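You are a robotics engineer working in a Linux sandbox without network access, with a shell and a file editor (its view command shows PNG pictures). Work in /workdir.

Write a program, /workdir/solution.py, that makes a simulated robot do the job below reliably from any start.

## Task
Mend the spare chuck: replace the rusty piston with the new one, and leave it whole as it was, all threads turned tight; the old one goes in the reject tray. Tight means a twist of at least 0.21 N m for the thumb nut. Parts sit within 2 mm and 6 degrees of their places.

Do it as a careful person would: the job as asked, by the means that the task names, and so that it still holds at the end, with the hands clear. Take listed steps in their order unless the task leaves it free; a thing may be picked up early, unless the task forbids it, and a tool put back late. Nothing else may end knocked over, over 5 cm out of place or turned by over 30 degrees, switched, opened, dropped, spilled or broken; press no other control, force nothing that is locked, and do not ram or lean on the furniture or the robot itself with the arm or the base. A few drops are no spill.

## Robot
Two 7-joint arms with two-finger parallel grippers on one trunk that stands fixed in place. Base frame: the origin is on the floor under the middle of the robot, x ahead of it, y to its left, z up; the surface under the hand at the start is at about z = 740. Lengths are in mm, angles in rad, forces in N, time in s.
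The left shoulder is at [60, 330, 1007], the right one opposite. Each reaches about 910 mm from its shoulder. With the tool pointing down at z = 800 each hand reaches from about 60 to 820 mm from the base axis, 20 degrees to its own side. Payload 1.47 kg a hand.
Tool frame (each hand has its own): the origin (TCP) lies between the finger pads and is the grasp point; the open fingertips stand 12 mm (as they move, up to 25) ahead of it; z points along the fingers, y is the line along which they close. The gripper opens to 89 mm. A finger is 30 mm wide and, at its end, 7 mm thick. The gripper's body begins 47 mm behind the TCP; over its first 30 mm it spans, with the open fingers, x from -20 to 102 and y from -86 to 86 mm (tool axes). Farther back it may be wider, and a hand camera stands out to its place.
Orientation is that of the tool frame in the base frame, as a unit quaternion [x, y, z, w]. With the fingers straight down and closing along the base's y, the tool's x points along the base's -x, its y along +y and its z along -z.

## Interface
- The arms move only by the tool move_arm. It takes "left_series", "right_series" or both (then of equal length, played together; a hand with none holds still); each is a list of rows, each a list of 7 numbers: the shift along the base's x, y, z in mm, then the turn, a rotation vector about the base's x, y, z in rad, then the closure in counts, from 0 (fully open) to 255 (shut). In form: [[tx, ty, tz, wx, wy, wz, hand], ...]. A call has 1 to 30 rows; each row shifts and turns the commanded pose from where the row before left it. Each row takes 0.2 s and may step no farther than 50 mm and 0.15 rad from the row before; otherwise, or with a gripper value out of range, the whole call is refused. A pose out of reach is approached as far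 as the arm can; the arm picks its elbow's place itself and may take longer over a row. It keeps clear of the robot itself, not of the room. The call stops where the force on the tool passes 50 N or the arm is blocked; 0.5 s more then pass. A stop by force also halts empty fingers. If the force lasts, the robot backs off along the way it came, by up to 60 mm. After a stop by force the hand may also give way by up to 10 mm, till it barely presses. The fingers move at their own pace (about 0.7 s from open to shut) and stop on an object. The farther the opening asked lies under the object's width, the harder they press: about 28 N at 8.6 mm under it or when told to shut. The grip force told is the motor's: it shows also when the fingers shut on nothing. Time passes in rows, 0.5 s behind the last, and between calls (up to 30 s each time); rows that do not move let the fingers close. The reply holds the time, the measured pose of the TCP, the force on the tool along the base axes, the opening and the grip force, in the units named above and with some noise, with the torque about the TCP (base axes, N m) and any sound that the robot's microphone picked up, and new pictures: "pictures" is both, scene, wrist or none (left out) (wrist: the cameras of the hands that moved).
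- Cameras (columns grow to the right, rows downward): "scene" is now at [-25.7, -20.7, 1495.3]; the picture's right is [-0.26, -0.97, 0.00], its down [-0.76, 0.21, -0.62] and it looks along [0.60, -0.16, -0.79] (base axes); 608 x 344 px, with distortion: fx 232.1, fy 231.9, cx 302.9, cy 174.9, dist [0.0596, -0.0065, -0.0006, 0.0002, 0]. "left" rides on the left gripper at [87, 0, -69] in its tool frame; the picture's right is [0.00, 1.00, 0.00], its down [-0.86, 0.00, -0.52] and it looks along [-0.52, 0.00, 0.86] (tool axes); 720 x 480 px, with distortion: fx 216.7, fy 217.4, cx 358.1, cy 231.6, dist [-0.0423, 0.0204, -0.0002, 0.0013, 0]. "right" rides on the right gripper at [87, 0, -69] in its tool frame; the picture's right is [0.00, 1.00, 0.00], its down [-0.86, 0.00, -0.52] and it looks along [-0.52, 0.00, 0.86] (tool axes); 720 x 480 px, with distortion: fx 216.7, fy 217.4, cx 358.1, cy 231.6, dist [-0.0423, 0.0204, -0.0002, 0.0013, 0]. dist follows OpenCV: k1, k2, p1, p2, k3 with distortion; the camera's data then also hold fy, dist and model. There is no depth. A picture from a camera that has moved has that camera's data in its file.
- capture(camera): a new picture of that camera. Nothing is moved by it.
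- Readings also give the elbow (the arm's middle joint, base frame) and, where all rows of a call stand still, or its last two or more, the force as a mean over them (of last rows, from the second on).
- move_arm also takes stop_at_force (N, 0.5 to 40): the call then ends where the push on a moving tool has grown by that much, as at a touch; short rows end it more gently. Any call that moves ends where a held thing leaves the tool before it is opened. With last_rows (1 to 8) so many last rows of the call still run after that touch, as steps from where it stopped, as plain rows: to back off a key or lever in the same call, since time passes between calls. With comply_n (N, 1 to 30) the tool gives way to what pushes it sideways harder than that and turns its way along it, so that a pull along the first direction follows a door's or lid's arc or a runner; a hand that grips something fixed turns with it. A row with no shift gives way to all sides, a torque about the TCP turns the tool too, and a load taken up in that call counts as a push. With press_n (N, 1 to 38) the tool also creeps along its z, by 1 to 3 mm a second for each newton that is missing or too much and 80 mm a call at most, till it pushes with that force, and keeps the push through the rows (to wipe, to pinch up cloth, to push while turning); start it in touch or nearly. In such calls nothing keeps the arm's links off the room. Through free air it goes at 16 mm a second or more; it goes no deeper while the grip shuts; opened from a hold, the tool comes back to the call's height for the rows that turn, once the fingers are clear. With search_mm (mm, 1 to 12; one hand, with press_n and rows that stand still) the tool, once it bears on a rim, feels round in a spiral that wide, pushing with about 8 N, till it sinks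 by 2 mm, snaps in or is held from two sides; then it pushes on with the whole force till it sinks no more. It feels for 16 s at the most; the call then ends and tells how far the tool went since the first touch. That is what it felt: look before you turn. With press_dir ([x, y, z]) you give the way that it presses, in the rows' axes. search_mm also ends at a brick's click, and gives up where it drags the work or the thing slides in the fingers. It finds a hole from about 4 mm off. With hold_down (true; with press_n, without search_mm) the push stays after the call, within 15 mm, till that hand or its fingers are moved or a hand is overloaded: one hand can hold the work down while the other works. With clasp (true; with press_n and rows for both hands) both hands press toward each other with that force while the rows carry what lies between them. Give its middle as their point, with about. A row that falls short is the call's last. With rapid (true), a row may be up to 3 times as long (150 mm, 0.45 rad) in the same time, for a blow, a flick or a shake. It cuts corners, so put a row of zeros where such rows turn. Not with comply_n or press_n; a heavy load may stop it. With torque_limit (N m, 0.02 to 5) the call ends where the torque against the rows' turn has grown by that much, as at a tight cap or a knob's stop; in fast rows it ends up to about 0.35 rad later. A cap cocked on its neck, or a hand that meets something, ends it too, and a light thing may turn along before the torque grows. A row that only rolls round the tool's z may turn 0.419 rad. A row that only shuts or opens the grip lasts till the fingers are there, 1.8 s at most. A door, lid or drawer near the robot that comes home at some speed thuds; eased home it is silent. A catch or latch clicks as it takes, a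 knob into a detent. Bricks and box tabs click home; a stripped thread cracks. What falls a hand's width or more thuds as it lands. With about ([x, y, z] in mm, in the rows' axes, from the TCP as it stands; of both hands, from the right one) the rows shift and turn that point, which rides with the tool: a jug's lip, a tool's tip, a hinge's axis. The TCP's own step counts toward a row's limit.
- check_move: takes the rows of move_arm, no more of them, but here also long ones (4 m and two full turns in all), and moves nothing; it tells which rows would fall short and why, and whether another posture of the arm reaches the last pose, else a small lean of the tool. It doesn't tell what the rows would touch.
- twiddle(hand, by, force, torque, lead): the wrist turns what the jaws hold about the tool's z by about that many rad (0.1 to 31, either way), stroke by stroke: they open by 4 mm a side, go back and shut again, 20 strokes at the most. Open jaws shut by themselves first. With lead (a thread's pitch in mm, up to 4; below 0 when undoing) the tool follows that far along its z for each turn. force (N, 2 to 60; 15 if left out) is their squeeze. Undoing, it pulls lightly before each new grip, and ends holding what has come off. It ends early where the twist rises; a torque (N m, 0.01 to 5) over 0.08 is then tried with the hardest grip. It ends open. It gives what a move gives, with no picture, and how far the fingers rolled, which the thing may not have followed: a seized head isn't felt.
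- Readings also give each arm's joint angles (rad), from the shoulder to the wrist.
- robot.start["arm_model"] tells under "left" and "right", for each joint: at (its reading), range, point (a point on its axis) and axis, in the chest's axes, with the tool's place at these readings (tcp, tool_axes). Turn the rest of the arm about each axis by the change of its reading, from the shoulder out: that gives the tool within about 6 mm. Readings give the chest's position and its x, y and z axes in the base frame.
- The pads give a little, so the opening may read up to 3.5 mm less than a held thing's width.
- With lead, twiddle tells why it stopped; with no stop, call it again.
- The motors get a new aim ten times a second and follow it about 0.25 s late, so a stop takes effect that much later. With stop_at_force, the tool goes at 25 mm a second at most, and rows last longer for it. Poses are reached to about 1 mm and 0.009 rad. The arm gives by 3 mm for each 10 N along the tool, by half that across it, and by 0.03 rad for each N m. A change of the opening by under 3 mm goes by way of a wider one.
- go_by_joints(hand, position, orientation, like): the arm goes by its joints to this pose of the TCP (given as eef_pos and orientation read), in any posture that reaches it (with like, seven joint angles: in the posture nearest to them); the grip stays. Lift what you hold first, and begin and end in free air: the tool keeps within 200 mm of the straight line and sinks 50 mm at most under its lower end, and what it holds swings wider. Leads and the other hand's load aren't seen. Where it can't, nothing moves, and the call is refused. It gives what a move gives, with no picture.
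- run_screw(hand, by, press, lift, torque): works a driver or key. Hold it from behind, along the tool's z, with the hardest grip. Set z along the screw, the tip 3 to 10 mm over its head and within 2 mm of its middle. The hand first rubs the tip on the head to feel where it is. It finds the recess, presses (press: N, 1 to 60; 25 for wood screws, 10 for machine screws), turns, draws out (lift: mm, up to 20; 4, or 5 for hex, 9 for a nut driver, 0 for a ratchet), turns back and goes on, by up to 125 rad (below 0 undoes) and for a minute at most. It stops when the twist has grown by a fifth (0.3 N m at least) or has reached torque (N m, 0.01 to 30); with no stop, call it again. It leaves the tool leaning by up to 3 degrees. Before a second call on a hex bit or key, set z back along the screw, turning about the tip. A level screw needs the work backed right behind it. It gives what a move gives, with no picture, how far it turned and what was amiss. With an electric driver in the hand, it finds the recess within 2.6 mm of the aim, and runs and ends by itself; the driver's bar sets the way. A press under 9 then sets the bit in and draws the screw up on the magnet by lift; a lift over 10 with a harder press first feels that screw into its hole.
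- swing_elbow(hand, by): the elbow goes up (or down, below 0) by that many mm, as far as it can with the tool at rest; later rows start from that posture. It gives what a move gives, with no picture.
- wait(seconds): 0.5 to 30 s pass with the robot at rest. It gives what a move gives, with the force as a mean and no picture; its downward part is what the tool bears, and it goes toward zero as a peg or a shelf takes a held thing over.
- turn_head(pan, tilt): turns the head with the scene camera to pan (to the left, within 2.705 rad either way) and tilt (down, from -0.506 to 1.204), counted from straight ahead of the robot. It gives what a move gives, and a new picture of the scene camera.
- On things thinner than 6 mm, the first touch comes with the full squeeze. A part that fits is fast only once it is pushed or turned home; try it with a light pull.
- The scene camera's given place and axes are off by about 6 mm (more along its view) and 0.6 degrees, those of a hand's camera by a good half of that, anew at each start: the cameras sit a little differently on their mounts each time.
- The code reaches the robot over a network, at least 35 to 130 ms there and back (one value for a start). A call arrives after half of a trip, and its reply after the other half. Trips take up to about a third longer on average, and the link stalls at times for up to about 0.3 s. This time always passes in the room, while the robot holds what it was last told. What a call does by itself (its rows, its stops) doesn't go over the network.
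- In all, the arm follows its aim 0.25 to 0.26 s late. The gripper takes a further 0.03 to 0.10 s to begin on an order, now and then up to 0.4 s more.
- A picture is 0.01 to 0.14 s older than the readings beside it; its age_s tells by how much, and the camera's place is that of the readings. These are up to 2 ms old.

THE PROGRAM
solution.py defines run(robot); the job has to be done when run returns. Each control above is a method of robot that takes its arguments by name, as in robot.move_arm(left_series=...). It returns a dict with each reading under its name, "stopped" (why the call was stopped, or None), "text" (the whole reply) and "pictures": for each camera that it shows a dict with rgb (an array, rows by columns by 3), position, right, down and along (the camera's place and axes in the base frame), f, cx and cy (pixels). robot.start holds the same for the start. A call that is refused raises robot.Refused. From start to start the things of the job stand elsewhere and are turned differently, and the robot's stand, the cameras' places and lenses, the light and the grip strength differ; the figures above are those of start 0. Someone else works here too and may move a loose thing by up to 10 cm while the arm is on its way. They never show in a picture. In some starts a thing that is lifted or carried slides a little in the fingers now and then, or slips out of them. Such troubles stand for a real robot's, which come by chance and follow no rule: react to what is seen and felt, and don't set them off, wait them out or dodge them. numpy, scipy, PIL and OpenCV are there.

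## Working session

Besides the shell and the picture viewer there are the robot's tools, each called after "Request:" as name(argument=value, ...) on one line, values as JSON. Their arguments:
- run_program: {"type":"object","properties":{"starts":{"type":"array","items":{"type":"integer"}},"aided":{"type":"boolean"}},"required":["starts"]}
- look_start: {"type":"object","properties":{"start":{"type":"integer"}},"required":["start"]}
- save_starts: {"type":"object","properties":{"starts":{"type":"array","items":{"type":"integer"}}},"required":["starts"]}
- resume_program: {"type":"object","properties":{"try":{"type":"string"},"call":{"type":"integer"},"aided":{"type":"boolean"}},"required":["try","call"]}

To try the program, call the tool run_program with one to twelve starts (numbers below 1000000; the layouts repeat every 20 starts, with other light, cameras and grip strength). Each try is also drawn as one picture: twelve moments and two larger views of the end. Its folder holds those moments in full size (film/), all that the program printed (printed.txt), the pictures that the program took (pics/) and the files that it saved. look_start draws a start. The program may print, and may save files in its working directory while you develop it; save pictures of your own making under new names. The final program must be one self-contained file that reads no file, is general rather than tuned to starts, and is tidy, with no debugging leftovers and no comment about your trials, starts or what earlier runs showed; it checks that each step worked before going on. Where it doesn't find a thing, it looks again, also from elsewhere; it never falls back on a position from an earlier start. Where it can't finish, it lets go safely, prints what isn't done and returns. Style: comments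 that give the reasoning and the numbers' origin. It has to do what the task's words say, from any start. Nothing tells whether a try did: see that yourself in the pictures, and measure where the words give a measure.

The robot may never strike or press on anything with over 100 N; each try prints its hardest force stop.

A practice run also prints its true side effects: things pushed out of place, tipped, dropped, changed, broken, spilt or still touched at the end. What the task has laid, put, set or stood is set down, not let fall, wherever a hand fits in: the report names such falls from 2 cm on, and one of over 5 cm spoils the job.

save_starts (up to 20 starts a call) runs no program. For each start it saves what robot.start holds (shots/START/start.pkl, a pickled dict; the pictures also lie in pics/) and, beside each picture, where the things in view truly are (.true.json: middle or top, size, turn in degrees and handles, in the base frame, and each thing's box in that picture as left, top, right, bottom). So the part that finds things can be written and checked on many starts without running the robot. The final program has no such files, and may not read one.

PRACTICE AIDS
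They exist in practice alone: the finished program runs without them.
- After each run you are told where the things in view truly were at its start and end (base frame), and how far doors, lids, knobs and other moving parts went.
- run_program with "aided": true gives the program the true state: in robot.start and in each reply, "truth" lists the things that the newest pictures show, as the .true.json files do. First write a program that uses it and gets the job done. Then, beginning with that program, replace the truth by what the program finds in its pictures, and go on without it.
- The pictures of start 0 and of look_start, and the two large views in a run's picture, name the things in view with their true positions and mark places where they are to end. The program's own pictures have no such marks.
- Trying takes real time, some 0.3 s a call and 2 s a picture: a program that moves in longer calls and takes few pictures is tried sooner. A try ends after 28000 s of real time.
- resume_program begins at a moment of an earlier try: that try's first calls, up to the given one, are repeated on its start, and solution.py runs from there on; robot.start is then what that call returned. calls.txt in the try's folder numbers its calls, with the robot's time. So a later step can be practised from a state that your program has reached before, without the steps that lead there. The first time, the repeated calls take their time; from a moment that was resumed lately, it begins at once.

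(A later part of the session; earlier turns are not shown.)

Request:
run_program(starts=[0,1,5,6,7,8,9,10,11,12,13,14], aided=true)

```text
start 0: the program ran to its end; ended at 655 s after 370 calls; force stops 0; side effects: none; picture: runs/014_start0/film.png
truly, at the start (base frame, mm): new piston middle [527.0, -99.0, 764.0], turned -76.0 degrees; chuck cover middle [610.0, 0.0, 791.0], turned -90.0 degrees; thumb nut middle [610.0, 60.0, 799.0], turned -90.0 degrees; thumb nut middle [610.0, -60.0, 799.0], turned -90.0 degrees; rusty piston middle [610.0, 0.0, 784.0], turned -90.0 degrees; reject tray top [585.0, -250.0, 744.0], turned -90.0 degrees; reject tray middle [585.0, -250.0, 752.0], turned -90.0 degrees; leaflet middle [834.0, 51.0, 873.0], turned -77.0 degrees
truly, at the end (base frame, mm): new piston middle [610.0, 0.0, 784.0], turned -66.0 degrees; chuck cover middle [611.0, -1.0, 791.0], turned -90.0 degrees; thumb nut middle [610.0, 60.0, 799.0], turned -21.0 degrees; thumb nut middle [610.0, -60.0, 799.0], turned -133.0 degrees; rusty piston middle [584.0, -248.0, 767.0], turned -120.0 degrees; reject tray top [585.0, -250.0, 744.0], turned -90.0 degrees; reject tray middle [585.0, -250.0, 752.0], turned -90.0 degrees; leaflet middle [834.0, 51.0, 873.0], turned -77.0 degrees
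The chuck is mended and the rusty piston is in the reject tray.

start 1: the program ran to its end; ended at 1586 s after 857 calls; force stops 0; side effects: none; picture: runs/014_start1/film.png
truly, at the start (base frame, mm): new piston middle [695.0, 162.0, 764.0], turned 148.0 degrees; chuck cover middle [560.0, 50.0, 791.0], turned -90.0 degrees; thumb nut middle [560.0, 110.0, 799.0], turned -90.0 degrees; thumb nut middle [560.0, -10.0, 799.0], turned -90.0 degrees; rusty piston middle [560.0, 50.0, 784.0], turned -90.0 degrees; reject tray top [535.0, -200.0, 744.0], turned -90.0 degrees; reject tray middle [535.0, -200.0, 752.0], turned -90.0 degrees
truly, at the end (base frame, mm): new piston middle [695.0, 162.0, 764.0], turned 148.0 degrees; disc spring pack middle [550.0, 51.0, 790.0], turned -91.0 degrees; chuck cover middle [290.0, 59.0, 751.0], turned -90.0 degrees; thumb nut middle [459.0, 111.0, 749.0], turned -122.0 degrees; thumb nut middle [440.0, 41.0, 749.0], turned -103.0 degrees; rusty piston middle [550.0, 51.0, 791.0], turned -91.0 degrees; reject tray top [535.0, -200.0, 744.0], turned -90.0 degrees; reject tray middle [535.0, -200.0, 752.0], turned -90.0 degrees; leaflet middle [863.0, 99.0, 873.0], turned -96.0 degrees
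Setback: the cover slipped out of the fingers.
Setback: the spring pack is not where it was expected.
Setback: the spring pack is nowhere to be seen.
Setback: no hand can get at the spring pack.
Setback: no hand can get at the spring pack.
Setback: the spring pack is nowhere to be seen.
Setback: the spring pack is nowhere to be seen.
Setback: the spring pack is nowhere to be seen.
Setback: the spring pack is nowhere to be seen.
Not done: take off the spring pack; put the rusty piston in the reject tray; put on the new piston; put on the spring pack; put on the cover; put on the thumb nut; put on the thumb nut; check the finished work.

start 5: the program ran to its end; ended at 671 s after 380 calls; force stops 0; side effects: none; picture: runs/014_start5/film.png
truly, at the start (base frame, mm): new piston middle [683.0, 153.0, 764.0], turned -108.0 degrees; chuck cover middle [610.0, 0.0, 791.0], turned -90.0 degrees; thumb nut middle [610.0, 60.0, 799.0], turned -90.0 degrees; thumb nut middle [610.0, -60.0, 799.0], turned -90.0 degrees; rusty piston middle [610.0, 0.0, 784.0], turned -90.0 degrees; reject tray top [585.0, -250.0, 744.0], turned -90.0 degrees; reject tray middle [585.0, -250.0, 752.0], turned -90.0 degrees
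truly, at the end (base frame, mm): new piston middle [610.0, 0.0, 784.0], turned -129.0 degrees; chuck cover middle [611.0, -1.0, 791.0], turned -90.0 degrees; thumb nut middle [610.0, 60.0, 799.0], turned -67.0 degrees; thumb nut middle [610.0, -60.0, 799.0], turned -69.0 degrees; rusty piston middle [584.0, -251.0, 767.0], turned -119.0 degrees; reject tray top [585.0, -250.0, 744.0], turned -90.0 degrees; reject tray middle [585.0, -250.0, 752.0], turned -90.0 degrees; leaflet middle [877.0, -129.0, 873.0], turned -102.0 degrees
The chuck is mended and the rusty piston is in the reject tray.

start 6: the program ran to its end; ended at 732 s after 421 calls; force stops 0; side effects: none; picture: runs/014_start6/film.png
truly, at the start (base frame, mm): new piston middle [754.0, 128.0, 764.0], turned -108.0 degrees; chuck cover middle [610.0, 100.0, 791.0], turned -90.0 degrees; thumb nut middle [610.0, 160.0, 799.0], turned -90.0 degrees; thumb nut middle [610.0, 40.0, 799.0], turned -90.0 degrees; rusty piston middle [610.0, 100.0, 784.0], turned -90.0 degrees; reject tray top [585.0, -150.0, 744.0], turned -90.0 degrees; reject tray middle [585.0, -150.0, 752.0], turned -90.0 degrees
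truly, at the end (base frame, mm): new piston middle [610.0, 100.0, 784.0], turned -98.0 degrees; chuck cover middle [609.0, 100.0, 791.0], turned -90.0 degrees; thumb nut middle [610.0, 160.0, 799.0], turned 22.0 degrees; thumb nut middle [610.0, 40.0, 799.0], turned 160.0 degrees; rusty piston middle [571.0, -150.0, 767.0], turned -109.0 degrees; reject tray top [585.0, -150.0, 744.0], turned -90.0 degrees; reject tray middle [585.0, -150.0, 752.0], turned -90.0 degrees; leaflet middle [933.0, 43.0, 873.0], turned -96.0 degrees
Setback: the fingers met something over the spring pack.
Setback: the fingers met something over the thumb nut.
The chuck is mended and the rusty piston is in the reject tray.

start 7: the program ran to its end; ended at 665 s after 398 calls; force stops 0; side effects: none; picture: runs/014_start7/film.png
truly, at the start (base frame, mm): new piston middle [541.0, 205.0, 764.0], turned -88.0 degrees; chuck cover middle [610.0, 0.0, 791.0], turned -90.0 degrees; thumb nut middle [610.0, 60.0, 799.0], turned -90.0 degrees; thumb nut middle [610.0, -60.0, 799.0], turned -90.0 degrees; reject tray top [585.0, -250.0, 744.0], turned -90.0 degrees; reject tray middle [585.0, -250.0, 752.0], turned -90.0 degrees; leaflet middle [792.0, -99.0, 873.0], turned -89.0 degrees
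truly, at the end (base frame, mm): new piston middle [611.0, -1.0, 784.0], turned -88.0 degrees; chuck cover middle [611.0, 0.0, 791.0], turned -90.0 degrees; thumb nut middle [610.0, 60.0, 799.0], turned -18.0 degrees; thumb nut middle [610.0, -60.0, 799.0], turned -153.0 degrees; rusty piston middle [585.0, -249.0, 767.0], turned -121.0 degrees; reject tray top [585.0, -250.0, 744.0], turned -90.0 degrees; reject tray middle [585.0, -250.0, 752.0], turned -90.0 degrees; leaflet middle [792.0, -99.0, 873.0], turned -89.0 degrees
The chuck is mended and the rusty piston is in the reject tray.

start 8: the program ran to its end; ended at 572 s after 304 calls; force stops 0; side effects: none; picture: runs/014_start8/film.png
truly, at the start (base frame, mm): new piston middle [675.0, 320.0, 764.0], turned 22.0 degrees; chuck cover middle [610.0, 150.0, 791.0], turned -90.0 degrees; thumb nut middle [610.0, 210.0, 799.0], turned -90.0 degrees; thumb nut middle [610.0, 90.0, 799.0], turned -90.0 degrees; rusty piston middle [610.0, 150.0, 784.0], turned -90.0 degrees; reject tray top [585.0, -100.0, 744.0], turned -90.0 degrees; reject tray middle [585.0, -100.0, 752.0], turned -90.0 degrees
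truly, at the end (base frame, mm): new piston middle [675.0, 320.0, 764.0], turned 22.0 degrees; disc spring pack middle [509.0, 49.0, 751.0], turned -109.0 degrees; chuck cover middle [419.0, 129.0, 751.0], turned -90.0 degrees; thumb nut middle [509.0, 191.0, 749.0], turned -18.0 degrees; thumb nut middle [500.0, 120.0, 749.0], turned -21.0 degrees; rusty piston middle [501.0, 271.0, 764.0], turned -79.0 degrees; reject tray top [585.0, -100.0, 744.0], turned -90.0 degrees; reject tray middle [585.0, -100.0, 752.0], turned -90.0 degrees; leaflet middle [926.0, 134.0, 873.0], turned -87.0 degrees
Setback: the hand did not get where it was sent.
Setback: the hand did not get where it was sent.
Setback: the hand did not get where it was sent.
Setback: the hand did not get where it was sent.
Setback: the hand did not get where it was sent.
Setback: the hand did not get where it was sent.
Setback: the hand did not get where it was sent.
Setback: the hand did not get where it was sent.
Not done: put the rusty piston in the reject tray; put on the new piston; put on the spring pack; put on the cover; put on the thumb nut; put on the thumb nut; check the finished work.

start 9: the program ran to its end; ended at 665 s after 384 calls; force stops 0; side effects: none; picture: runs/014_start9/film.png
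truly, at the start (base frame, mm): new piston middle [656.0, 363.0, 764.0], turned -113.0 degrees; chuck cover middle [560.0, 150.0, 791.0], turned -90.0 degrees; thumb nut middle [560.0, 210.0, 799.0], turned -90.0 degrees; thumb nut middle [560.0, 90.0, 799.0], turned -90.0 degrees; rusty piston middle [560.0, 150.0, 784.0], turned -90.0 degrees; reject tray top [535.0, -100.0, 744.0], turned -90.0 degrees; reject tray middle [535.0, -100.0, 752.0], turned -90.0 degrees
truly, at the end (base frame, mm): new piston middle [560.0, 150.0, 784.0], turned -137.0 degrees; chuck cover middle [559.0, 150.0, 791.0], turned -90.0 degrees; thumb nut middle [560.0, 210.0, 799.0], turned -132.0 degrees; thumb nut middle [560.0, 90.0, 799.0], turned -107.0 degrees; rusty piston middle [534.0, -101.0, 767.0], turned -120.0 degrees; reject tray top [535.0, -100.0, 744.0], turned -90.0 degrees; reject tray middle [535.0, -100.0, 752.0], turned -90.0 degrees
Setback: the new piston is not where it was expected.
The chuck is mended and the rusty piston is in the reject tray.

start 10: the program ran to its end; ended at 222 s after 133 calls; force stops 4, the hardest at 50 N; side effects: none; picture: runs/014_start10/film.png
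truly, at the start (base frame, mm): new piston middle [470.0, 149.0, 764.0], turned -76.0 degrees; chuck cover middle [560.0, 100.0, 791.0], turned -90.0 degrees; thumb nut middle [560.0, 160.0, 799.0], turned -90.0 degrees; thumb nut middle [560.0, 40.0, 799.0], turned -90.0 degrees; rusty piston middle [560.0, 100.0, 784.0], turned -90.0 degrees; reject tray top [535.0, -150.0, 744.0], turned -90.0 degrees; reject tray middle [535.0, -150.0, 752.0], turned -90.0 degrees
truly, at the end (base frame, mm): new piston middle [470.0, 149.0, 764.0], turned -76.0 degrees; chuck cover middle [560.0, 100.0, 791.0], turned -90.0 degrees; thumb nut middle [560.0, 160.0, 799.0], turned -90.0 degrees; thumb nut middle [560.0, 40.0, 799.0], turned -95.0 degrees; rusty piston middle [560.0, 100.0, 784.0], turned -90.0 degrees; reject tray top [535.0, -150.0, 744.0], turned -90.0 degrees; reject tray middle [535.0, -150.0, 752.0], turned -90.0 degrees; leaflet middle [845.0, -5.0, 873.0], turned -97.0 degrees
Setback: the thumb nut is not where it was expected.
Setback: the thumb nut sticks.
Setback: the hand did not get where it was sent.
Setback: the thumb nut slipped out of the fingers.
Setback: the hand did not get where it was sent.
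Setback: the thumb nut slipped out of the fingers.
Setback: the hand did not get where it was sent.
Setback: the hand did not get where it was sent.
Not done: take off the thumb nut; take off the thumb nut; take off the cover; take off the spring pack; put the rusty piston in the reject tray; put on the new piston; put on the spring pack; put on the cover; put on the thumb nut; put on the thumb nut; check the finished work.

start 11: the program ran to its end; ended at 761 s after 430 calls; force stops 0; side effects: none; picture: runs/014_start11/film.png
truly, at the start (base frame, mm): new piston middle [524.0, 317.0, 764.0], turned -102.0 degrees; chuck cover middle [610.0, 50.0, 791.0], turned -90.0 degrees; thumb nut middle [610.0, 110.0, 799.0], turned -90.0 degrees; thumb nut middle [610.0, -10.0, 799.0], turned -90.0 degrees; rusty piston middle [610.0, 50.0, 784.0], turned -90.0 degrees; reject tray top [585.0, -200.0, 744.0], turned -90.0 degrees; reject tray middle [585.0, -200.0, 752.0], turned -90.0 degrees; leaflet middle [767.0, 99.0, 873.0], turned -87.0 degrees
truly, at the end (base frame, mm): new piston middle [610.0, 50.0, 784.0], turned -118.0 degrees; chuck cover middle [610.0, 50.0, 791.0], turned -90.0 degrees; thumb nut middle [610.0, 110.0, 799.0], turned -149.0 degrees; thumb nut middle [610.0, -10.0, 799.0], turned -113.0 degrees; rusty piston middle [585.0, -165.0, 767.0], turned -90.0 degrees; reject tray top [585.0, -200.0, 744.0], turned -90.0 degrees; reject tray middle [585.0, -200.0, 752.0], turned -90.0 degrees; leaflet middle [767.0, 99.0, 873.0], turned -87.0 degrees
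Setback: the fingers did not close on the new piston.
Setback: the new piston has shifted in the fingers.
Setback: the new piston has shifted in the fingers.
Setback: the new piston has shifted in the fingers.
The chuck is mended and the rusty piston is in the reject tray.

start 12: the program ran to its end; ended at 644 s after 366 calls; force stops 0; side effects: none; picture: runs/014_start12/film.png
truly, at the start (base frame, mm): new piston middle [564.0, 199.0, 764.0], turned 165.0 degrees; chuck cover middle [610.0, 0.0, 791.0], turned -90.0 degrees; thumb nut middle [610.0, 60.0, 799.0], turned -90.0 degrees; thumb nut middle [610.0, -60.0, 799.0], turned -90.0 degrees; rusty piston middle [610.0, 0.0, 784.0], turned -90.0 degrees; reject tray top [585.0, -250.0, 744.0], turned -90.0 degrees; reject tray middle [585.0, -250.0, 752.0], turned -90.0 degrees
truly, at the end (base frame, mm): new piston middle [610.0, 0.0, 784.0], turned 145.0 degrees; chuck cover middle [610.0, 0.0, 791.0], turned -90.0 degrees; thumb nut middle [610.0, 60.0, 799.0], turned -140.0 degrees; thumb nut middle [610.0, -60.0, 799.0], turned -97.0 degrees; rusty piston middle [569.0, -216.0, 767.0], turned -20.0 degrees; reject tray top [585.0, -250.0, 744.0], turned -90.0 degrees; reject tray middle [585.0, -250.0, 752.0], turned -90.0 degrees; leaflet middle [899.0, 45.0, 873.0], turned -77.0 degrees
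The chuck is mended and the rusty piston is in the reject tray.

start 13: the program ran to its end; ended at 651 s after 388 calls; force stops 0; side effects: none; picture: runs/014_start13/film.png
truly, at the start (base frame, mm): new piston middle [691.0, 215.0, 764.0], turned 92.0 degrees; chuck cover middle [660.0, 50.0, 791.0], turned -90.0 degrees; thumb nut middle [660.0, 110.0, 799.0], turned -90.0 degrees; thumb nut middle [660.0, -10.0, 799.0], turned -90.0 degrees; rusty piston middle [660.0, 50.0, 784.0], turned -90.0 degrees; reject tray top [635.0, -200.0, 744.0], turned -90.0 degrees; reject tray middle [635.0, -200.0, 752.0], turned -90.0 degrees
truly, at the end (base frame, mm): new piston middle [660.0, 50.0, 784.0], turned 72.0 degrees; chuck cover middle [661.0, 49.0, 791.0], turned -90.0 degrees; thumb nut middle [660.0, 110.0, 799.0], turned -105.0 degrees; thumb nut middle [660.0, -10.0, 799.0], turned -43.0 degrees; rusty piston middle [617.0, -166.0, 767.0], turned -90.0 degrees; reject tray top [635.0, -200.0, 744.0], turned -90.0 degrees; reject tray middle [635.0, -200.0, 752.0], turned -90.0 degrees; leaflet middle [904.0, 53.0, 873.0], turned -82.0 degrees
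The chuck is mended and the rusty piston is in the reject tray.

start 14: the program ran to its end; ended at 699 s after 255 calls; force stops 0; side effects: none; picture: runs/014_start14/film.png
truly, at the start (base frame, mm): new piston middle [420.0, 109.0, 764.0], turned -159.0 degrees; chuck cover middle [560.0, -50.0, 791.0], turned -90.0 degrees; thumb nut middle [560.0, 10.0, 799.0], turned -90.0 degrees; thumb nut middle [560.0, -110.0, 799.0], turned -90.0 degrees; rusty piston middle [560.0, -50.0, 784.0], turned -90.0 degrees; reject tray top [535.0, -300.0, 744.0], turned -90.0 degrees; reject tray middle [535.0, -300.0, 752.0], turned -90.0 degrees; leaflet middle [840.0, -179.0, 873.0], turned -75.0 degrees
truly, at the end (base frame, mm): new piston middle [420.0, 109.0, 764.0], turned -159.0 degrees; disc spring pack middle [560.0, -50.0, 783.0], turned -90.0 degrees; chuck cover middle [370.0, -150.0, 751.0], turned -90.0 degrees; thumb nut middle [460.0, 29.0, 749.0], turned 173.0 degrees; thumb nut middle [439.0, -39.0, 749.0], turned 146.0 degrees; rusty piston middle [560.0, -50.0, 784.0], turned -90.0 degrees; reject tray top [535.0, -300.0, 744.0], turned -90.0 degrees; reject tray middle [535.0, -300.0, 752.0], turned -90.0 degrees; leaflet middle [840.0, -179.0, 873.0], turned -75.0 degrees
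Setback: the thumb nut is not where it was expected.
Setback: the spring pack is not where it was expected.
Setback: no hand can get at the spring pack.
Setback: no hand can get at the spring pack.
Setback: no hand can get at the spring pack.
Setback: no hand can get at the spring pack.
Setback: no hand can get at the spring pack.
Setback: no hand can get at the spring pack.
Setback: no hand can get at the spring pack.
Not done: take off the spring pack; put the rusty piston in the reject tray; put on the new piston; put on the spring pack; put on the cover; put on the thumb nut; put on the thumb nut; check the finished work.
```

```bash
cd /workdir && ls dev dev/src runs | head -120 && wc -l dev/src/*.py
```

```text
dev:
build.sh
dbg.py
ed.py
final.py
h.py
lg.sh
lib0.py
lib1.py
mont.py
mounts.pkl
src
t1.py
t10.py
t2.py
t20.py
t21.py
t22.py
t23.py
t3.py
t4.py
t5.py
t6.py
t7.py
t8.py
t9.py
tw.py
v0.py
vf.py
x_tight.py

dev/src:
00_head.py
10_geometry.py
15_hand.py
18_things.py
20_picture.py
30_bench.py
40_arm.py
50_grasp.py
60_mechanic.py
70_run.py

runs:
002_start1
003_start0
004_start0
005_start0
006_start0
007_start0
008_start0
009_start1
009_start11
009_start13
009_start14
009_start2
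009_start3
009_start4
009_start5
009_start6
009_start7
009_start8
009_start9
010_start0
011_start0
012_start0
012_start1
012_start2
012_start3
012_start4
012_start5
013_start3
014_start0
014_start1
014_start10
014_start11
014_start12
014_start13
014_start14
014_start5
014_start6
014_start7
014_start8
014_start9
   11 dev/src/00_head.py
  176 dev/src/10_geometry.py
   32 dev/src/15_hand.py
   65 dev/src/18_things.py
  194 dev/src/20_picture.py
  198 dev/src/30_bench.py
  150 dev/src/40_arm.py
   62 dev/src/50_grasp.py
  399 dev/src/60_mechanic.py
   29 dev/src/70_run.py
 1316 total
```

```bash
cd /workdir && cat dev/src/00_head.py dev/src/10_geometry.py dev/src/15_hand.py dev/src/18_things.py dev/src/20_picture.py
```

```text
"""Mends the pallet chuck: the rusty piston goes to the reject tray and the new one takes its place.

The service sheet gives the build: body, piston, disc spring pack, cover, two thumb nuts. The chuck
is taken apart in the reverse order, with the parts parked on bare table, and built up again.

Things are found by their colour and then measured by fitting their shapes to the edges in the hand
camera's pictures. Each part is looked at just before it is gripped, again in the hand, and once more
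after it is let go; every contact is made by touch. A step that went wrong is tried again from what
is seen then. Lengths are in mm, angles in rad, forces in N and twists in N m.
"""

from collections import namedtuple
from contextlib import suppress
from functools import cached_property, partial
from itertools import cycle, product

import cv2
import numpy as np
from scipy.optimize import least_squares
from scipy.spatial.transform import Rotation


class Setback(Exception):
    """Something went otherwise than meant; another attempt may put it right."""


# ---------------------------------------------------------------------------
# Poses (4 x 4 matrices, mm)
# ---------------------------------------------------------------------------

UP = np.array([0.0, 0.0, 1.0])
inv = np.linalg.inv
norm = np.linalg.norm


def pose(shift=(0, 0, 0), turn=(0, 0, 0)):
    """The pose with this origin and this rotation vector."""
    matrix = np.eye(4)
    matrix[:3, :3] = cv2.Rodrigues(np.array(turn, float))[0]
    matrix[:3, 3] = shift
    return matrix


def spin(angle):
    return pose(turn=(0, 0, angle))


def raised(matrix, height):
    return pose((0, 0, height)) @ matrix


def carried(matrix, points):
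    return np.asarray(points, float) @ matrix[:3, :3].T + matrix[:3, 3]


def turn_between(a, b):
    """The rotation vector, in base axes, that turns pose a into pose b."""
    return Rotation.from_matrix(b[:3, :3] @ a[:3, :3].T).as_rotvec()


def tilt_of(matrix):
    return np.arccos(np.clip(matrix[2, 2], -1, 1))


def yaw_of(matrix):
    return np.arctan2(matrix[1, 0], matrix[0, 0])


def wrapped(angle):
    return (angle + np.pi) % (2 * np.pi) - np.pi


# ---------------------------------------------------------------------------
# Shapes: one description serves for seeing a thing and for keeping off it
# ---------------------------------------------------------------------------

class Round(namedtuple("Round", "r z0 z1 x y", defaults=(0, 0))):
    """An upright cylinder."""

    def beside(self, points):
        return np.hypot(points[..., 0] - self.x, points[..., 1] - self.y) - self.r

    def outline(self, pitch):
        a = np.linspace(0, 2 * np.pi, max(12, int(2 * np.pi * self.r / pitch)), endpoint=False)
        return (np.c_[self.x + self.r * np.cos(a), self.y + self.r * np.sin(a)],
                np.c_[-np.sin(a), np.cos(a)])

    def uprights(self, eye):
        """Where the lines of sight graze the side."""
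        dx, dy = eye[0] - self.x, eye[1] - self.y
        if np.hypot(dx, dy) <= self.r:
            return []
        a = np.arctan2(dy, dx) + np.arccos(self.r / np.hypot(dx, dy)) * np.array([-1, 1])
        return np.c_[self.x + self.r * np.cos(a), self.y + self.r * np.sin(a)]


class Block(namedtuple("Block", "hx hy z0 z1 x y", defaults=(0, 0))):
    """An upright box, given by its half widths."""

    def beside(self, points):
        dx = abs(points[..., 0] - self.x) - self.hx
        dy = abs(points[..., 1] - self.y) - self.hy
        return np.hypot(np.maximum(dx, 0), np.maximum(dy, 0)) + np.minimum(np.maximum(dx, dy), 0)

    def outline(self, pitch):
        corners = self.uprights(None)
        points, ways = [], []
        for a, b in zip(corners, np.roll(corners, -1, 0)):
            n = max(2, int(norm(b - a) / pitch))
            points.append(a + np.outer((np.arange(n) + 0.5) / n, b - a))
            ways.append(np.tile((b - a) / norm(b - a), (n, 1)))
        return np.vstack(points), np.vstack(ways)

    def uprights(self, eye):
        return np.array([(1, 1), (-1, 1), (-1, -1), (1, -1)]) * (self.hx, self.hy) + (self.x, self.y)


class Shape:
    """Solids less holes; the origin is the middle of the underside. Edges get a point every pitch mm."""

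    def __init__(self, solids, holes=(), pitch=2.0):
        self.solids, self.holes, self.pitch = list(solids), list(holes), pitch
        points, ways = [], []
        for piece in self.solids + self.holes:
            xy, way = piece.outline(pitch)
            for z in (piece.z0, piece.z1):
                points.append(np.c_[xy, np.full(len(xy), z)])
                ways.append(np.c_[way, np.zeros(len(xy))])
        self.rims, self.rim_ways = np.vstack(points), np.vstack(ways)
        self.radius, self.height = norm(self.rims[:, :2], axis=1).max(), self.rims[:, 2].max()
        self.is_round = all(isinstance(s, Round) for s in self.solids)

    def distance(self, points):
        """Signed distance of points (in the shape's frame) from its surface."""
        def to(piece):
            side = piece.beside(points)
            over = np.maximum(piece.z0 - points[..., 2], points[..., 2] - piece.z1)
            return np.hypot(np.maximum(side, 0), np.maximum(over, 0)) + np.minimum(np.maximum(side, over), 0)
        distance = np.min([to(s) for s in self.solids], axis=0)
        for hole in self.holes:
            distance = np.maximum(distance, -to(hole._replace(z0=hole.z0 - 0.5, z1=hole.z1 + 0.5)))
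        return distance

    def lines(self, eye):
        """Points on all edges and outlines, and the directions in which these run there."""
        points, ways = [self.rims], [self.rim_ways]
        for solid in self.solids:
            z = np.arange(solid.z0 + self.pitch / 2, solid.z1, self.pitch)
            for xy in solid.uprights(eye):
                points.append(np.c_[np.tile(xy, (len(z), 1)), z])
                ways.append(np.tile(UP, (len(z), 1)))
        return np.vstack(points), np.vstack(ways)

    def edges(self, eye):
        """Those of the lines that can be seen from the eye."""
        points, ways = self.lines(eye)
        seen = ~self.hides(points, eye)
        return points[seen], ways[seen]

    def hides(self, points, eye):
        sight = (eye - points) / norm(eye - points, axis=1)[:, None]
        steps = np.geomspace(0.6, 90, 22)[:, None, None]
        return (self.distance(points + steps * sight) < -0.12).any(axis=0)


class Assembly(Shape):
    """Several shapes, each at its pose."""

    def __init__(self, members):
        self.members = list(members)
        self.rims = np.vstack([carried(at, shape.rims) for shape, at in self.members])

    def distance(self, points):
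        return np.min([shape.distance(carried(inv(at), points)) for shape, at in self.members], axis=0)

    def lines(self, eye):
        lines = [(at, *shape.lines(carried(inv(at), eye))) for shape, at in self.members]
        return (np.vstack([carried(at, points) for at, points, _ in lines]),
                np.vstack([ways @ at[:3, :3].T for at, _, ways in lines]))


def gap(shape, at, others):
    """The room between a shape at this pose and an assembly; below 0 they overlap."""
    return min(others.distance(carried(at, shape.rims)).min(),
               shape.distance(carried(inv(at), others.rims)).min())


# ---------------------------------------------------------------------------
# The hand
# ---------------------------------------------------------------------------

DOWN = pose(turn=(0, np.pi, 0))
CAMERA_ON_TOOL = pose((87, 0, -69), (0, -np.arcsin(0.518), 0)) @ spin(np.pi / 2)
FULLY_OPEN = 88.8
# The gripper's body as the robot's description gives it, then a generous guess at the wrist.
HAND_BODY = [Block(61, 86, -77, -47, 41), Block(75, 86, -160, -77, 35), Round(65, -300, -160)]


def tip_length(opening):
    """How far the fingertips stand ahead of the TCP (measured by touch on a flat surface)."""
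    return np.interp(opening, [0, 16, 30, 40, 54, 68, FULLY_OPEN], [24.5, 25.5, 24.9, 24.2, 22.2, 19.2, 12.4])


def fingers(opening):
    """Pad, back, knuckle and link of both fingers in the tool frame, sized from the hand camera's view."""
    tip, half = tip_length(opening), opening / 2
    return [Block(hx, (outer - inner) / 2, z0, z1, 0, side * (inner + outer) / 2)
            for side in (-1, 1)
            for hx, inner, outer, z0, z1 in [(15, half, half + 7.5, tip - 45, tip),
                                             (13, half + 4, half + 14, tip - 50, tip - 18),
                                             (16, half + 4, half + 27, tip - 66, tip - 40),
                                             (19, half + 10, max(half + 42, 72), tip - 95, tip - 58)]]


def hand_shape(*openings):
    """The space that the hand takes up at any of these openings."""
    return Shape(HAND_BODY + [block for opening in openings for block in fingers(opening)], pitch=7)


# ---------------------------------------------------------------------------
# The things. Sizes are measured in close pictures, as the edges show there.
# ---------------------------------------------------------------------------

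TABLE = 740.0
# The table from above, in cells, about as far as the arms reach.
CELL = 2.5
MAP = np.dstack(np.mgrid[200:950:CELL, -560:560:CELL])

# Tints are (lighter, redder, bluer) than the table, on a log scale. The table's own stay within this:
TABLE_SCATTER = (0.25, 0.07, 0.05)
# Least and greatest tint of each material, set well outside what its pixels show.
RED = (-9, 0.6, -9), (9, 9, 9)
YELLOW = (-9, -9, -9), (9, 0.6, -0.3)
BLUE = (-9, -9, 0.28), (9, 0.4, 9)
RUST = (-9, 0.24, -0.3), (0.3, 0.7, 0.08)
STEEL = (-9, -0.1, -0.02), (9, 0.35, 0.25)
BLACK = (-9, -0.1, 0.03), (0.05, 0.35, 0.25)

BODY = Shape([Block(100, 45, 0, 9.5), Block(80, 35, 9.5, 40), Round(4, 40, 58, -60), Round(4, 40, 58, 60)],
             [Round(22.9, 20, 40)], pitch=3)
TRAY = Shape([Block(74.5, 54.5, 3.5, 24.5)], [Block(71.5, 51.5, 5, 24.5)], pitch=5)
PISTON = Shape([Round(19.5, 0, 2.5), Round(22.2, 2.5, 11.6), Round(6.6, 11.6, 46.5)])
SPRING = Shape([Round(16.6, 0, 22)], [Round(7.2, 0, 22)])
COVER = Shape([Block(80, 27, 0, 9.8), Round(23.6, 9.8, 22.6)],
              [Round(9, 0, 22.6), Round(4.6, 0, 9.8, -60), Round(4.6, 0, 9.8, 60)], pitch=3)
NUT = Shape([Round(8.4, 0, 8.2), Round(14.4, 8.2, 19.1)], [Round(4.1, 0, 19.1)])

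TRAY_FLOOR = 4
MIDDLE = 11  # all the parts have their centre of mass about this far over their underside
THREAD_PITCH, THREAD_LENGTH = 1.25, 7.5  # the studs are M8 and stand this far out of the cover


class Thing:
    """rests are the tilts at which it can lie on a flat surface. While it is lost, pose is where it last was."""

    def __init__(self, name, shape, tint, rests=(0,)):
        self.name, self.shape, self.tint, self.rests = name, shape, tint, rests
        self.pose, self.lost = None, True

    def is_at(self, at):
        self.pose, self.lost = at, False

    def coloured(self, picture):
        """The pixels that have this thing's colour."""
        return ((picture.tints > self.tint[0]) & (picture.tints < self.tint[1])).all(axis=2) & ~picture.bare


class Part(Thing):
    """A part of the chuck. It is gripped along its y, at grip_height, where it has this width.

    In the body's frame, seat is its place and entry the height at which it first meets a hole, stem or stud.
    """

    def __init__(self, name, shape, tint, rests, width, grip_height, seat, entry):
        super().__init__(name, shape, tint, rests)
        self.width, self.grip_height, self.seat, self.entry = width, grip_height, pose(seat), entry
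        # 7 mm a side lets the fingers pass down over it.
        self.loose_opening = width + 14
        self.hand = hand_shape(width, self.loose_opening + 4)
        # A slight lean of the tool adds 70 mm of reach, but a nut has to be turned about the tool's own axis.
        self.most_lean = 0.03 if shape is NUT else 0.33
        self.blocked_ways = []


# ---------------------------------------------------------------------------
# Pictures and the fitting of shapes to them
# ---------------------------------------------------------------------------

Match = namedtuple("Match", "points found across offset sure length")
# Share of a shape's edges that the picture bears out: about 0.5 to 0.8 where the thing is, under 0.3 elsewhere.
GOOD_FIT = 0.38


def map_points(height):
    return np.dstack([MAP, np.full(MAP.shape[:2], TABLE + height)])


class Picture:
    """A picture with its lens and the camera's pose; a hand's picture also knows what the hand hides."""

    def __init__(self, data, mount=np.eye(4), opening=None):
        self.focal = np.array([data["f"], data.get("fy", data["f"])], float)
        self.centre = np.array([data["cx"], data["cy"]], float)
        self.dist = np.array(data.get("dist", np.zeros(5)), float)
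        self.given = pose(data["position"])
        self.given[:3, :3] = np.array([data["right"], data["down"], data["along"]], float).T
        # On a log scale an edge is as strong in the shade as in the light.
        self.log = np.log(cv2.GaussianBlur(np.asarray(data["rgb"], np.float32), (0, 0), 0.7) + 25)
        self.opening = opening
        self.set_mount(mount)

    def set_mount(self, mount):
        """mount is the camera's true pose in the frame of its given one."""
        self.camera = self.given @ mount
        hidden = np.zeros(self.log.shape[:2], bool)
        if self.opening is not None:
            tool = self.given @ inv(CAMERA_ON_TOOL)
            hidden = self.covered_by(fingers(self.opening), tool)
            # The gripper's body fills the picture's foot.
            hidden[int(self.project(carried(tool, (45, 0, -50)))[1]):] = True
        self.clear = cv2.erode(np.uint8(~hidden), np.ones((5, 5), np.uint8), borderValue=0)

    def pixels(self, points):
        """Pixels of points given in the camera's frame."""
        xy = np.clip(points[..., :2] / np.maximum(points[..., 2:], 1.0), -2.5, 2.5)
        x, y = xy[..., 0], xy[..., 1]
        k1, k2, p1, p2, k3 = self.dist
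        r = x * x + y * y
        grow = 1 + r * (k1 + r * (k2 + r * k3))
        bent = np.stack([x * grow + 2 * p1 * x * y + p2 * (r + 2 * x * x),
                         y * grow + p1 * (r + 2 * y * y) + 2 * p2 * x * y], -1)
        return bent * self.focal + self.centre

    def project(self, points):
        return self.pixels(carried(inv(self.camera), points))

    def covered_by(self, solids, at):
        mask = np.zeros(self.log.shape[:2], np.uint8)
        for solid in solids:
            rims = self.project(carried(at, Shape([solid]).rims))
            cv2.fillConvexPoly(mask, cv2.convexHull(np.int32(rims.round())), 1)
        return mask > 0

    def shows(self, pixels):
        return sampled(self.clear, pixels, cv2.INTER_NEAREST) > 0

    @cached_property
    def tints(self):
        """How much lighter, redder and bluer than the table each pixel is; so light and colour cast drop out."""
        tints = self.log @ np.float32([[1 / 3, 1, 0], [1 / 3, -1, -1], [1 / 3, 0, 1]])
        rows, columns = self.clear.shape
        v, u = np.float32(np.mgrid[-1:1:rows * 1j, -1:1:columns * 1j])
        terms = np.dstack([np.ones_like(u), u, v, u * u, u * v, v * v])
        # Most of what lies before the robot is table, which is greener than all that stands on it.
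        table = self.project(map_points(0)[::3, ::3])
        column, row = np.int32(table[self.shows(table)]).T
        basis, seen = terms[row, column], tints[row, column]
        smooth = np.zeros((6, 3))
        smooth[0] = np.median(seen[seen[:, 1] <= np.median(seen[:, 1])], axis=0)
        for allowed in (1.2, 1.2, 0.9, 0.6, 0.6):
            weight = 1 / (1 + (norm((seen - basis @ smooth) / TABLE_SCATTER, axis=1) / allowed) ** 4)
            stiffness = np.diag([0, 1, 1, 1, 1, 1]) * len(seen) / 1000
            smooth = np.linalg.solve(basis.T * weight @ basis + stiffness, basis.T * weight @ seen)
        return tints - terms @ np.float32(smooth)

    @cached_property
    def bare(self):
        return norm(self.tints / TABLE_SCATTER, axis=2) < 1

    def match_edges(self, shape, to_camera, reach, behind):
        """Looks across each visible edge of the shape, within reach pixels, for an edge of the picture."""
        points, ways = shape.edges(inv(to_camera)[:3, 3])
        at = self.pixels(carried(to_camera, points))
        along = self.pixels(carried(to_camera, points + ways)) - at
        length = norm(along, axis=1)
        keep = self.shows(at) & (length > 0.05)
        if behind is not None:
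            keep &= ~behind.hides(carried(self.camera @ to_camera, points), self.camera[:3, 3])
        if keep.sum() < max(12, len(keep) / 8):
            return None
        points, at, along, length = points[keep], at[keep], along[keep] / length[keep, None], length[keep]
        across = along[:, ::-1] * (1, -1)
        offsets = np.arange(-reach - 1.5, reach + 1.6, 0.5)
        lines = at[:, None] + offsets[:, None] * across[:, None]
        left, middle, right = (sampled(self.log, lines + k * along[:, None]) for k in (-1, 0, 1))
        profile = (left + middle + right) / 3
        # Only the part of a change that runs across the edge counts, so that crossing edges don't.
        step = norm(profile[:, 4:] - profile[:, :-4], axis=2)
        step = np.maximum(step - norm(right - left, axis=2)[:, 2:-2], 0) * self.shows(lines[:, 2:-2])
        offsets = offsets[3:-3]
        before, here, after = step[:, :-2], step[:, 1:-1], step[:, 2:]
        merit = np.sqrt(np.minimum(here, 0.5)) * (here >= before) * (here > after) * np.exp(-(offsets / reach) ** 2)
        best = np.arange(len(at)), merit.argmax(axis=1)
        bend = np.minimum(before[best] - 2 * here[best] + after[best], -1e-6)
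        offset = offsets[best[1]] + np.clip(0.25 * (before[best] - after[best]) / bend, -0.25, 0.25)
        # Grain makes steps of up to 0.03; from 0.12 on an edge is beyond doubt.
        sure = np.clip((here[best] - 0.03) / 0.09, 0, 1) * (merit[best] > 0)
        return Match(points, at + offset[:, None] * across, across, offset, sure, length / length.mean())


def sampled(image, pixels, how=cv2.INTER_LINEAR):
    grid = np.float32(pixels if pixels.ndim == 3 else pixels[None])
    return cv2.remap(image, grid, None, how).reshape(pixels.shape[:-1] + image.shape[2:])


def fit_edges(shape, pictures, to_camera, start, spread, reach, behind=None):
    """Finds the numbers x for which the shape, put at to_camera(x, picture), lies on the pictures' edges.

    spread tells how far each number is likely to be from its start (0 holds it), and reach how many
    pixels off the edges may be at first. Gives x and the share of the edges that the pictures bear out.
    """
    start, spread = np.array(start, float), np.maximum(spread, 1e-6)
    x = start.copy()
    for within in [r for r in (9, 7, 5, 3, 2, 1.5) if r <= reach] + [None]:
        matches = [(p, p.match_edges(shape, to_camera(x, p), within or 1.5, behind)) for p in pictures]
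        matches = [(p, m) for p, m in matches if m is not None]
        if not matches:
            return x, 0.0
        whole = Match(*map(np.concatenate, zip(*(m for _, m in matches))))
        if within is None:
            return x, float(np.average(whole.sure * np.exp(-whole.offset ** 2), weights=whole.length))

        def misses(numbers):
            at = np.vstack([p.pixels(carried(to_camera(numbers, p), m.points)) for p, m in matches])
            return ((at - whole.found) * whole.across).sum(axis=1)
        miss = misses(x)
        slopes = np.stack([(misses(x + d) - miss) * 100 for d in np.diag(spread) / 100], 1)
        move = np.zeros(len(x))
        for _ in range(4):
            # Edges that stay far off belong to something else and lose their weight.
            weight = whole.sure * whole.length / (1 + ((miss + slopes @ move) / (0.3 * within)) ** 2) ** 2
            move = -np.linalg.solve(slopes.T * weight @ slopes + np.eye(len(x)),
                                    slopes.T @ (weight * miss) + (x - start) / spread)
        x = x + move * spread


Fit = namedtuple("Fit", "score pose")


def fit_pose(shape, pictures, guesses, shift, turn, reach=7, behind=None):
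    """The best fit from any of the guessed poses; shift and turn are the spreads along the shape's own axes."""
    fits = []
    for guess in guesses:
        x, score = fit_edges(shape, pictures, lambda x, p: inv(p.camera) @ guess @ pose(x[:3], x[3:]),
                             np.zeros(6), np.r_[shift, turn], reach, behind)
        fits.append(Fit(score, guess @ pose(x[:3], x[3:])))
    return max(fits, key=lambda fit: fit.score)


def nearby(guess):
    """Guesses round a rough one, so that one of them starts on the right ones of several parallel edges."""
    return [pose((x, y, 0)) @ guess for x, y in product((-8, 0, 8), repeat=2)]


def calibrate(shape, pictures, guess):
    """From pictures taken round a thing on the table: how the camera truly sits, and the thing's fit.

    The mount is off by several mm, and the parts have only about half a mm of play. As the wrist turns,
    the mount's error turns with it while the thing stays, which tells the two apart.
    """
    alone = [(p, fit_pose(shape, [p], nearby(guess), (5, 5, 5), (0.01, 0.01, 0.03), reach=9)) for p in pictures]
    points = shape.rims[::25]

    def standing(x):
        return pose((x[6], x[7], 0)) @ guess @ spin(x[8])

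    def to_camera(x, picture):
        return inv(picture.given @ pose(x[:3], x[3:6])) @ standing(x)

    def misses(x):
        return np.concatenate([x / spread] + [(p.pixels(carried(to_camera(x, p), points))
                                               - p.project(carried(fit.pose, points))).ravel() for p, fit in alone])
    spread = np.array([4, 4, 4, 0.007, 0.007, 0.007, 8, 8, 0.05])
    x = least_squares(misses, np.zeros(9), x_scale=spread, loss="soft_l1").x
    x, score = fit_edges(shape, pictures, to_camera, x, spread, reach=3)
    return pose(x[:3], x[3:6]), Fit(score, standing(x))
```

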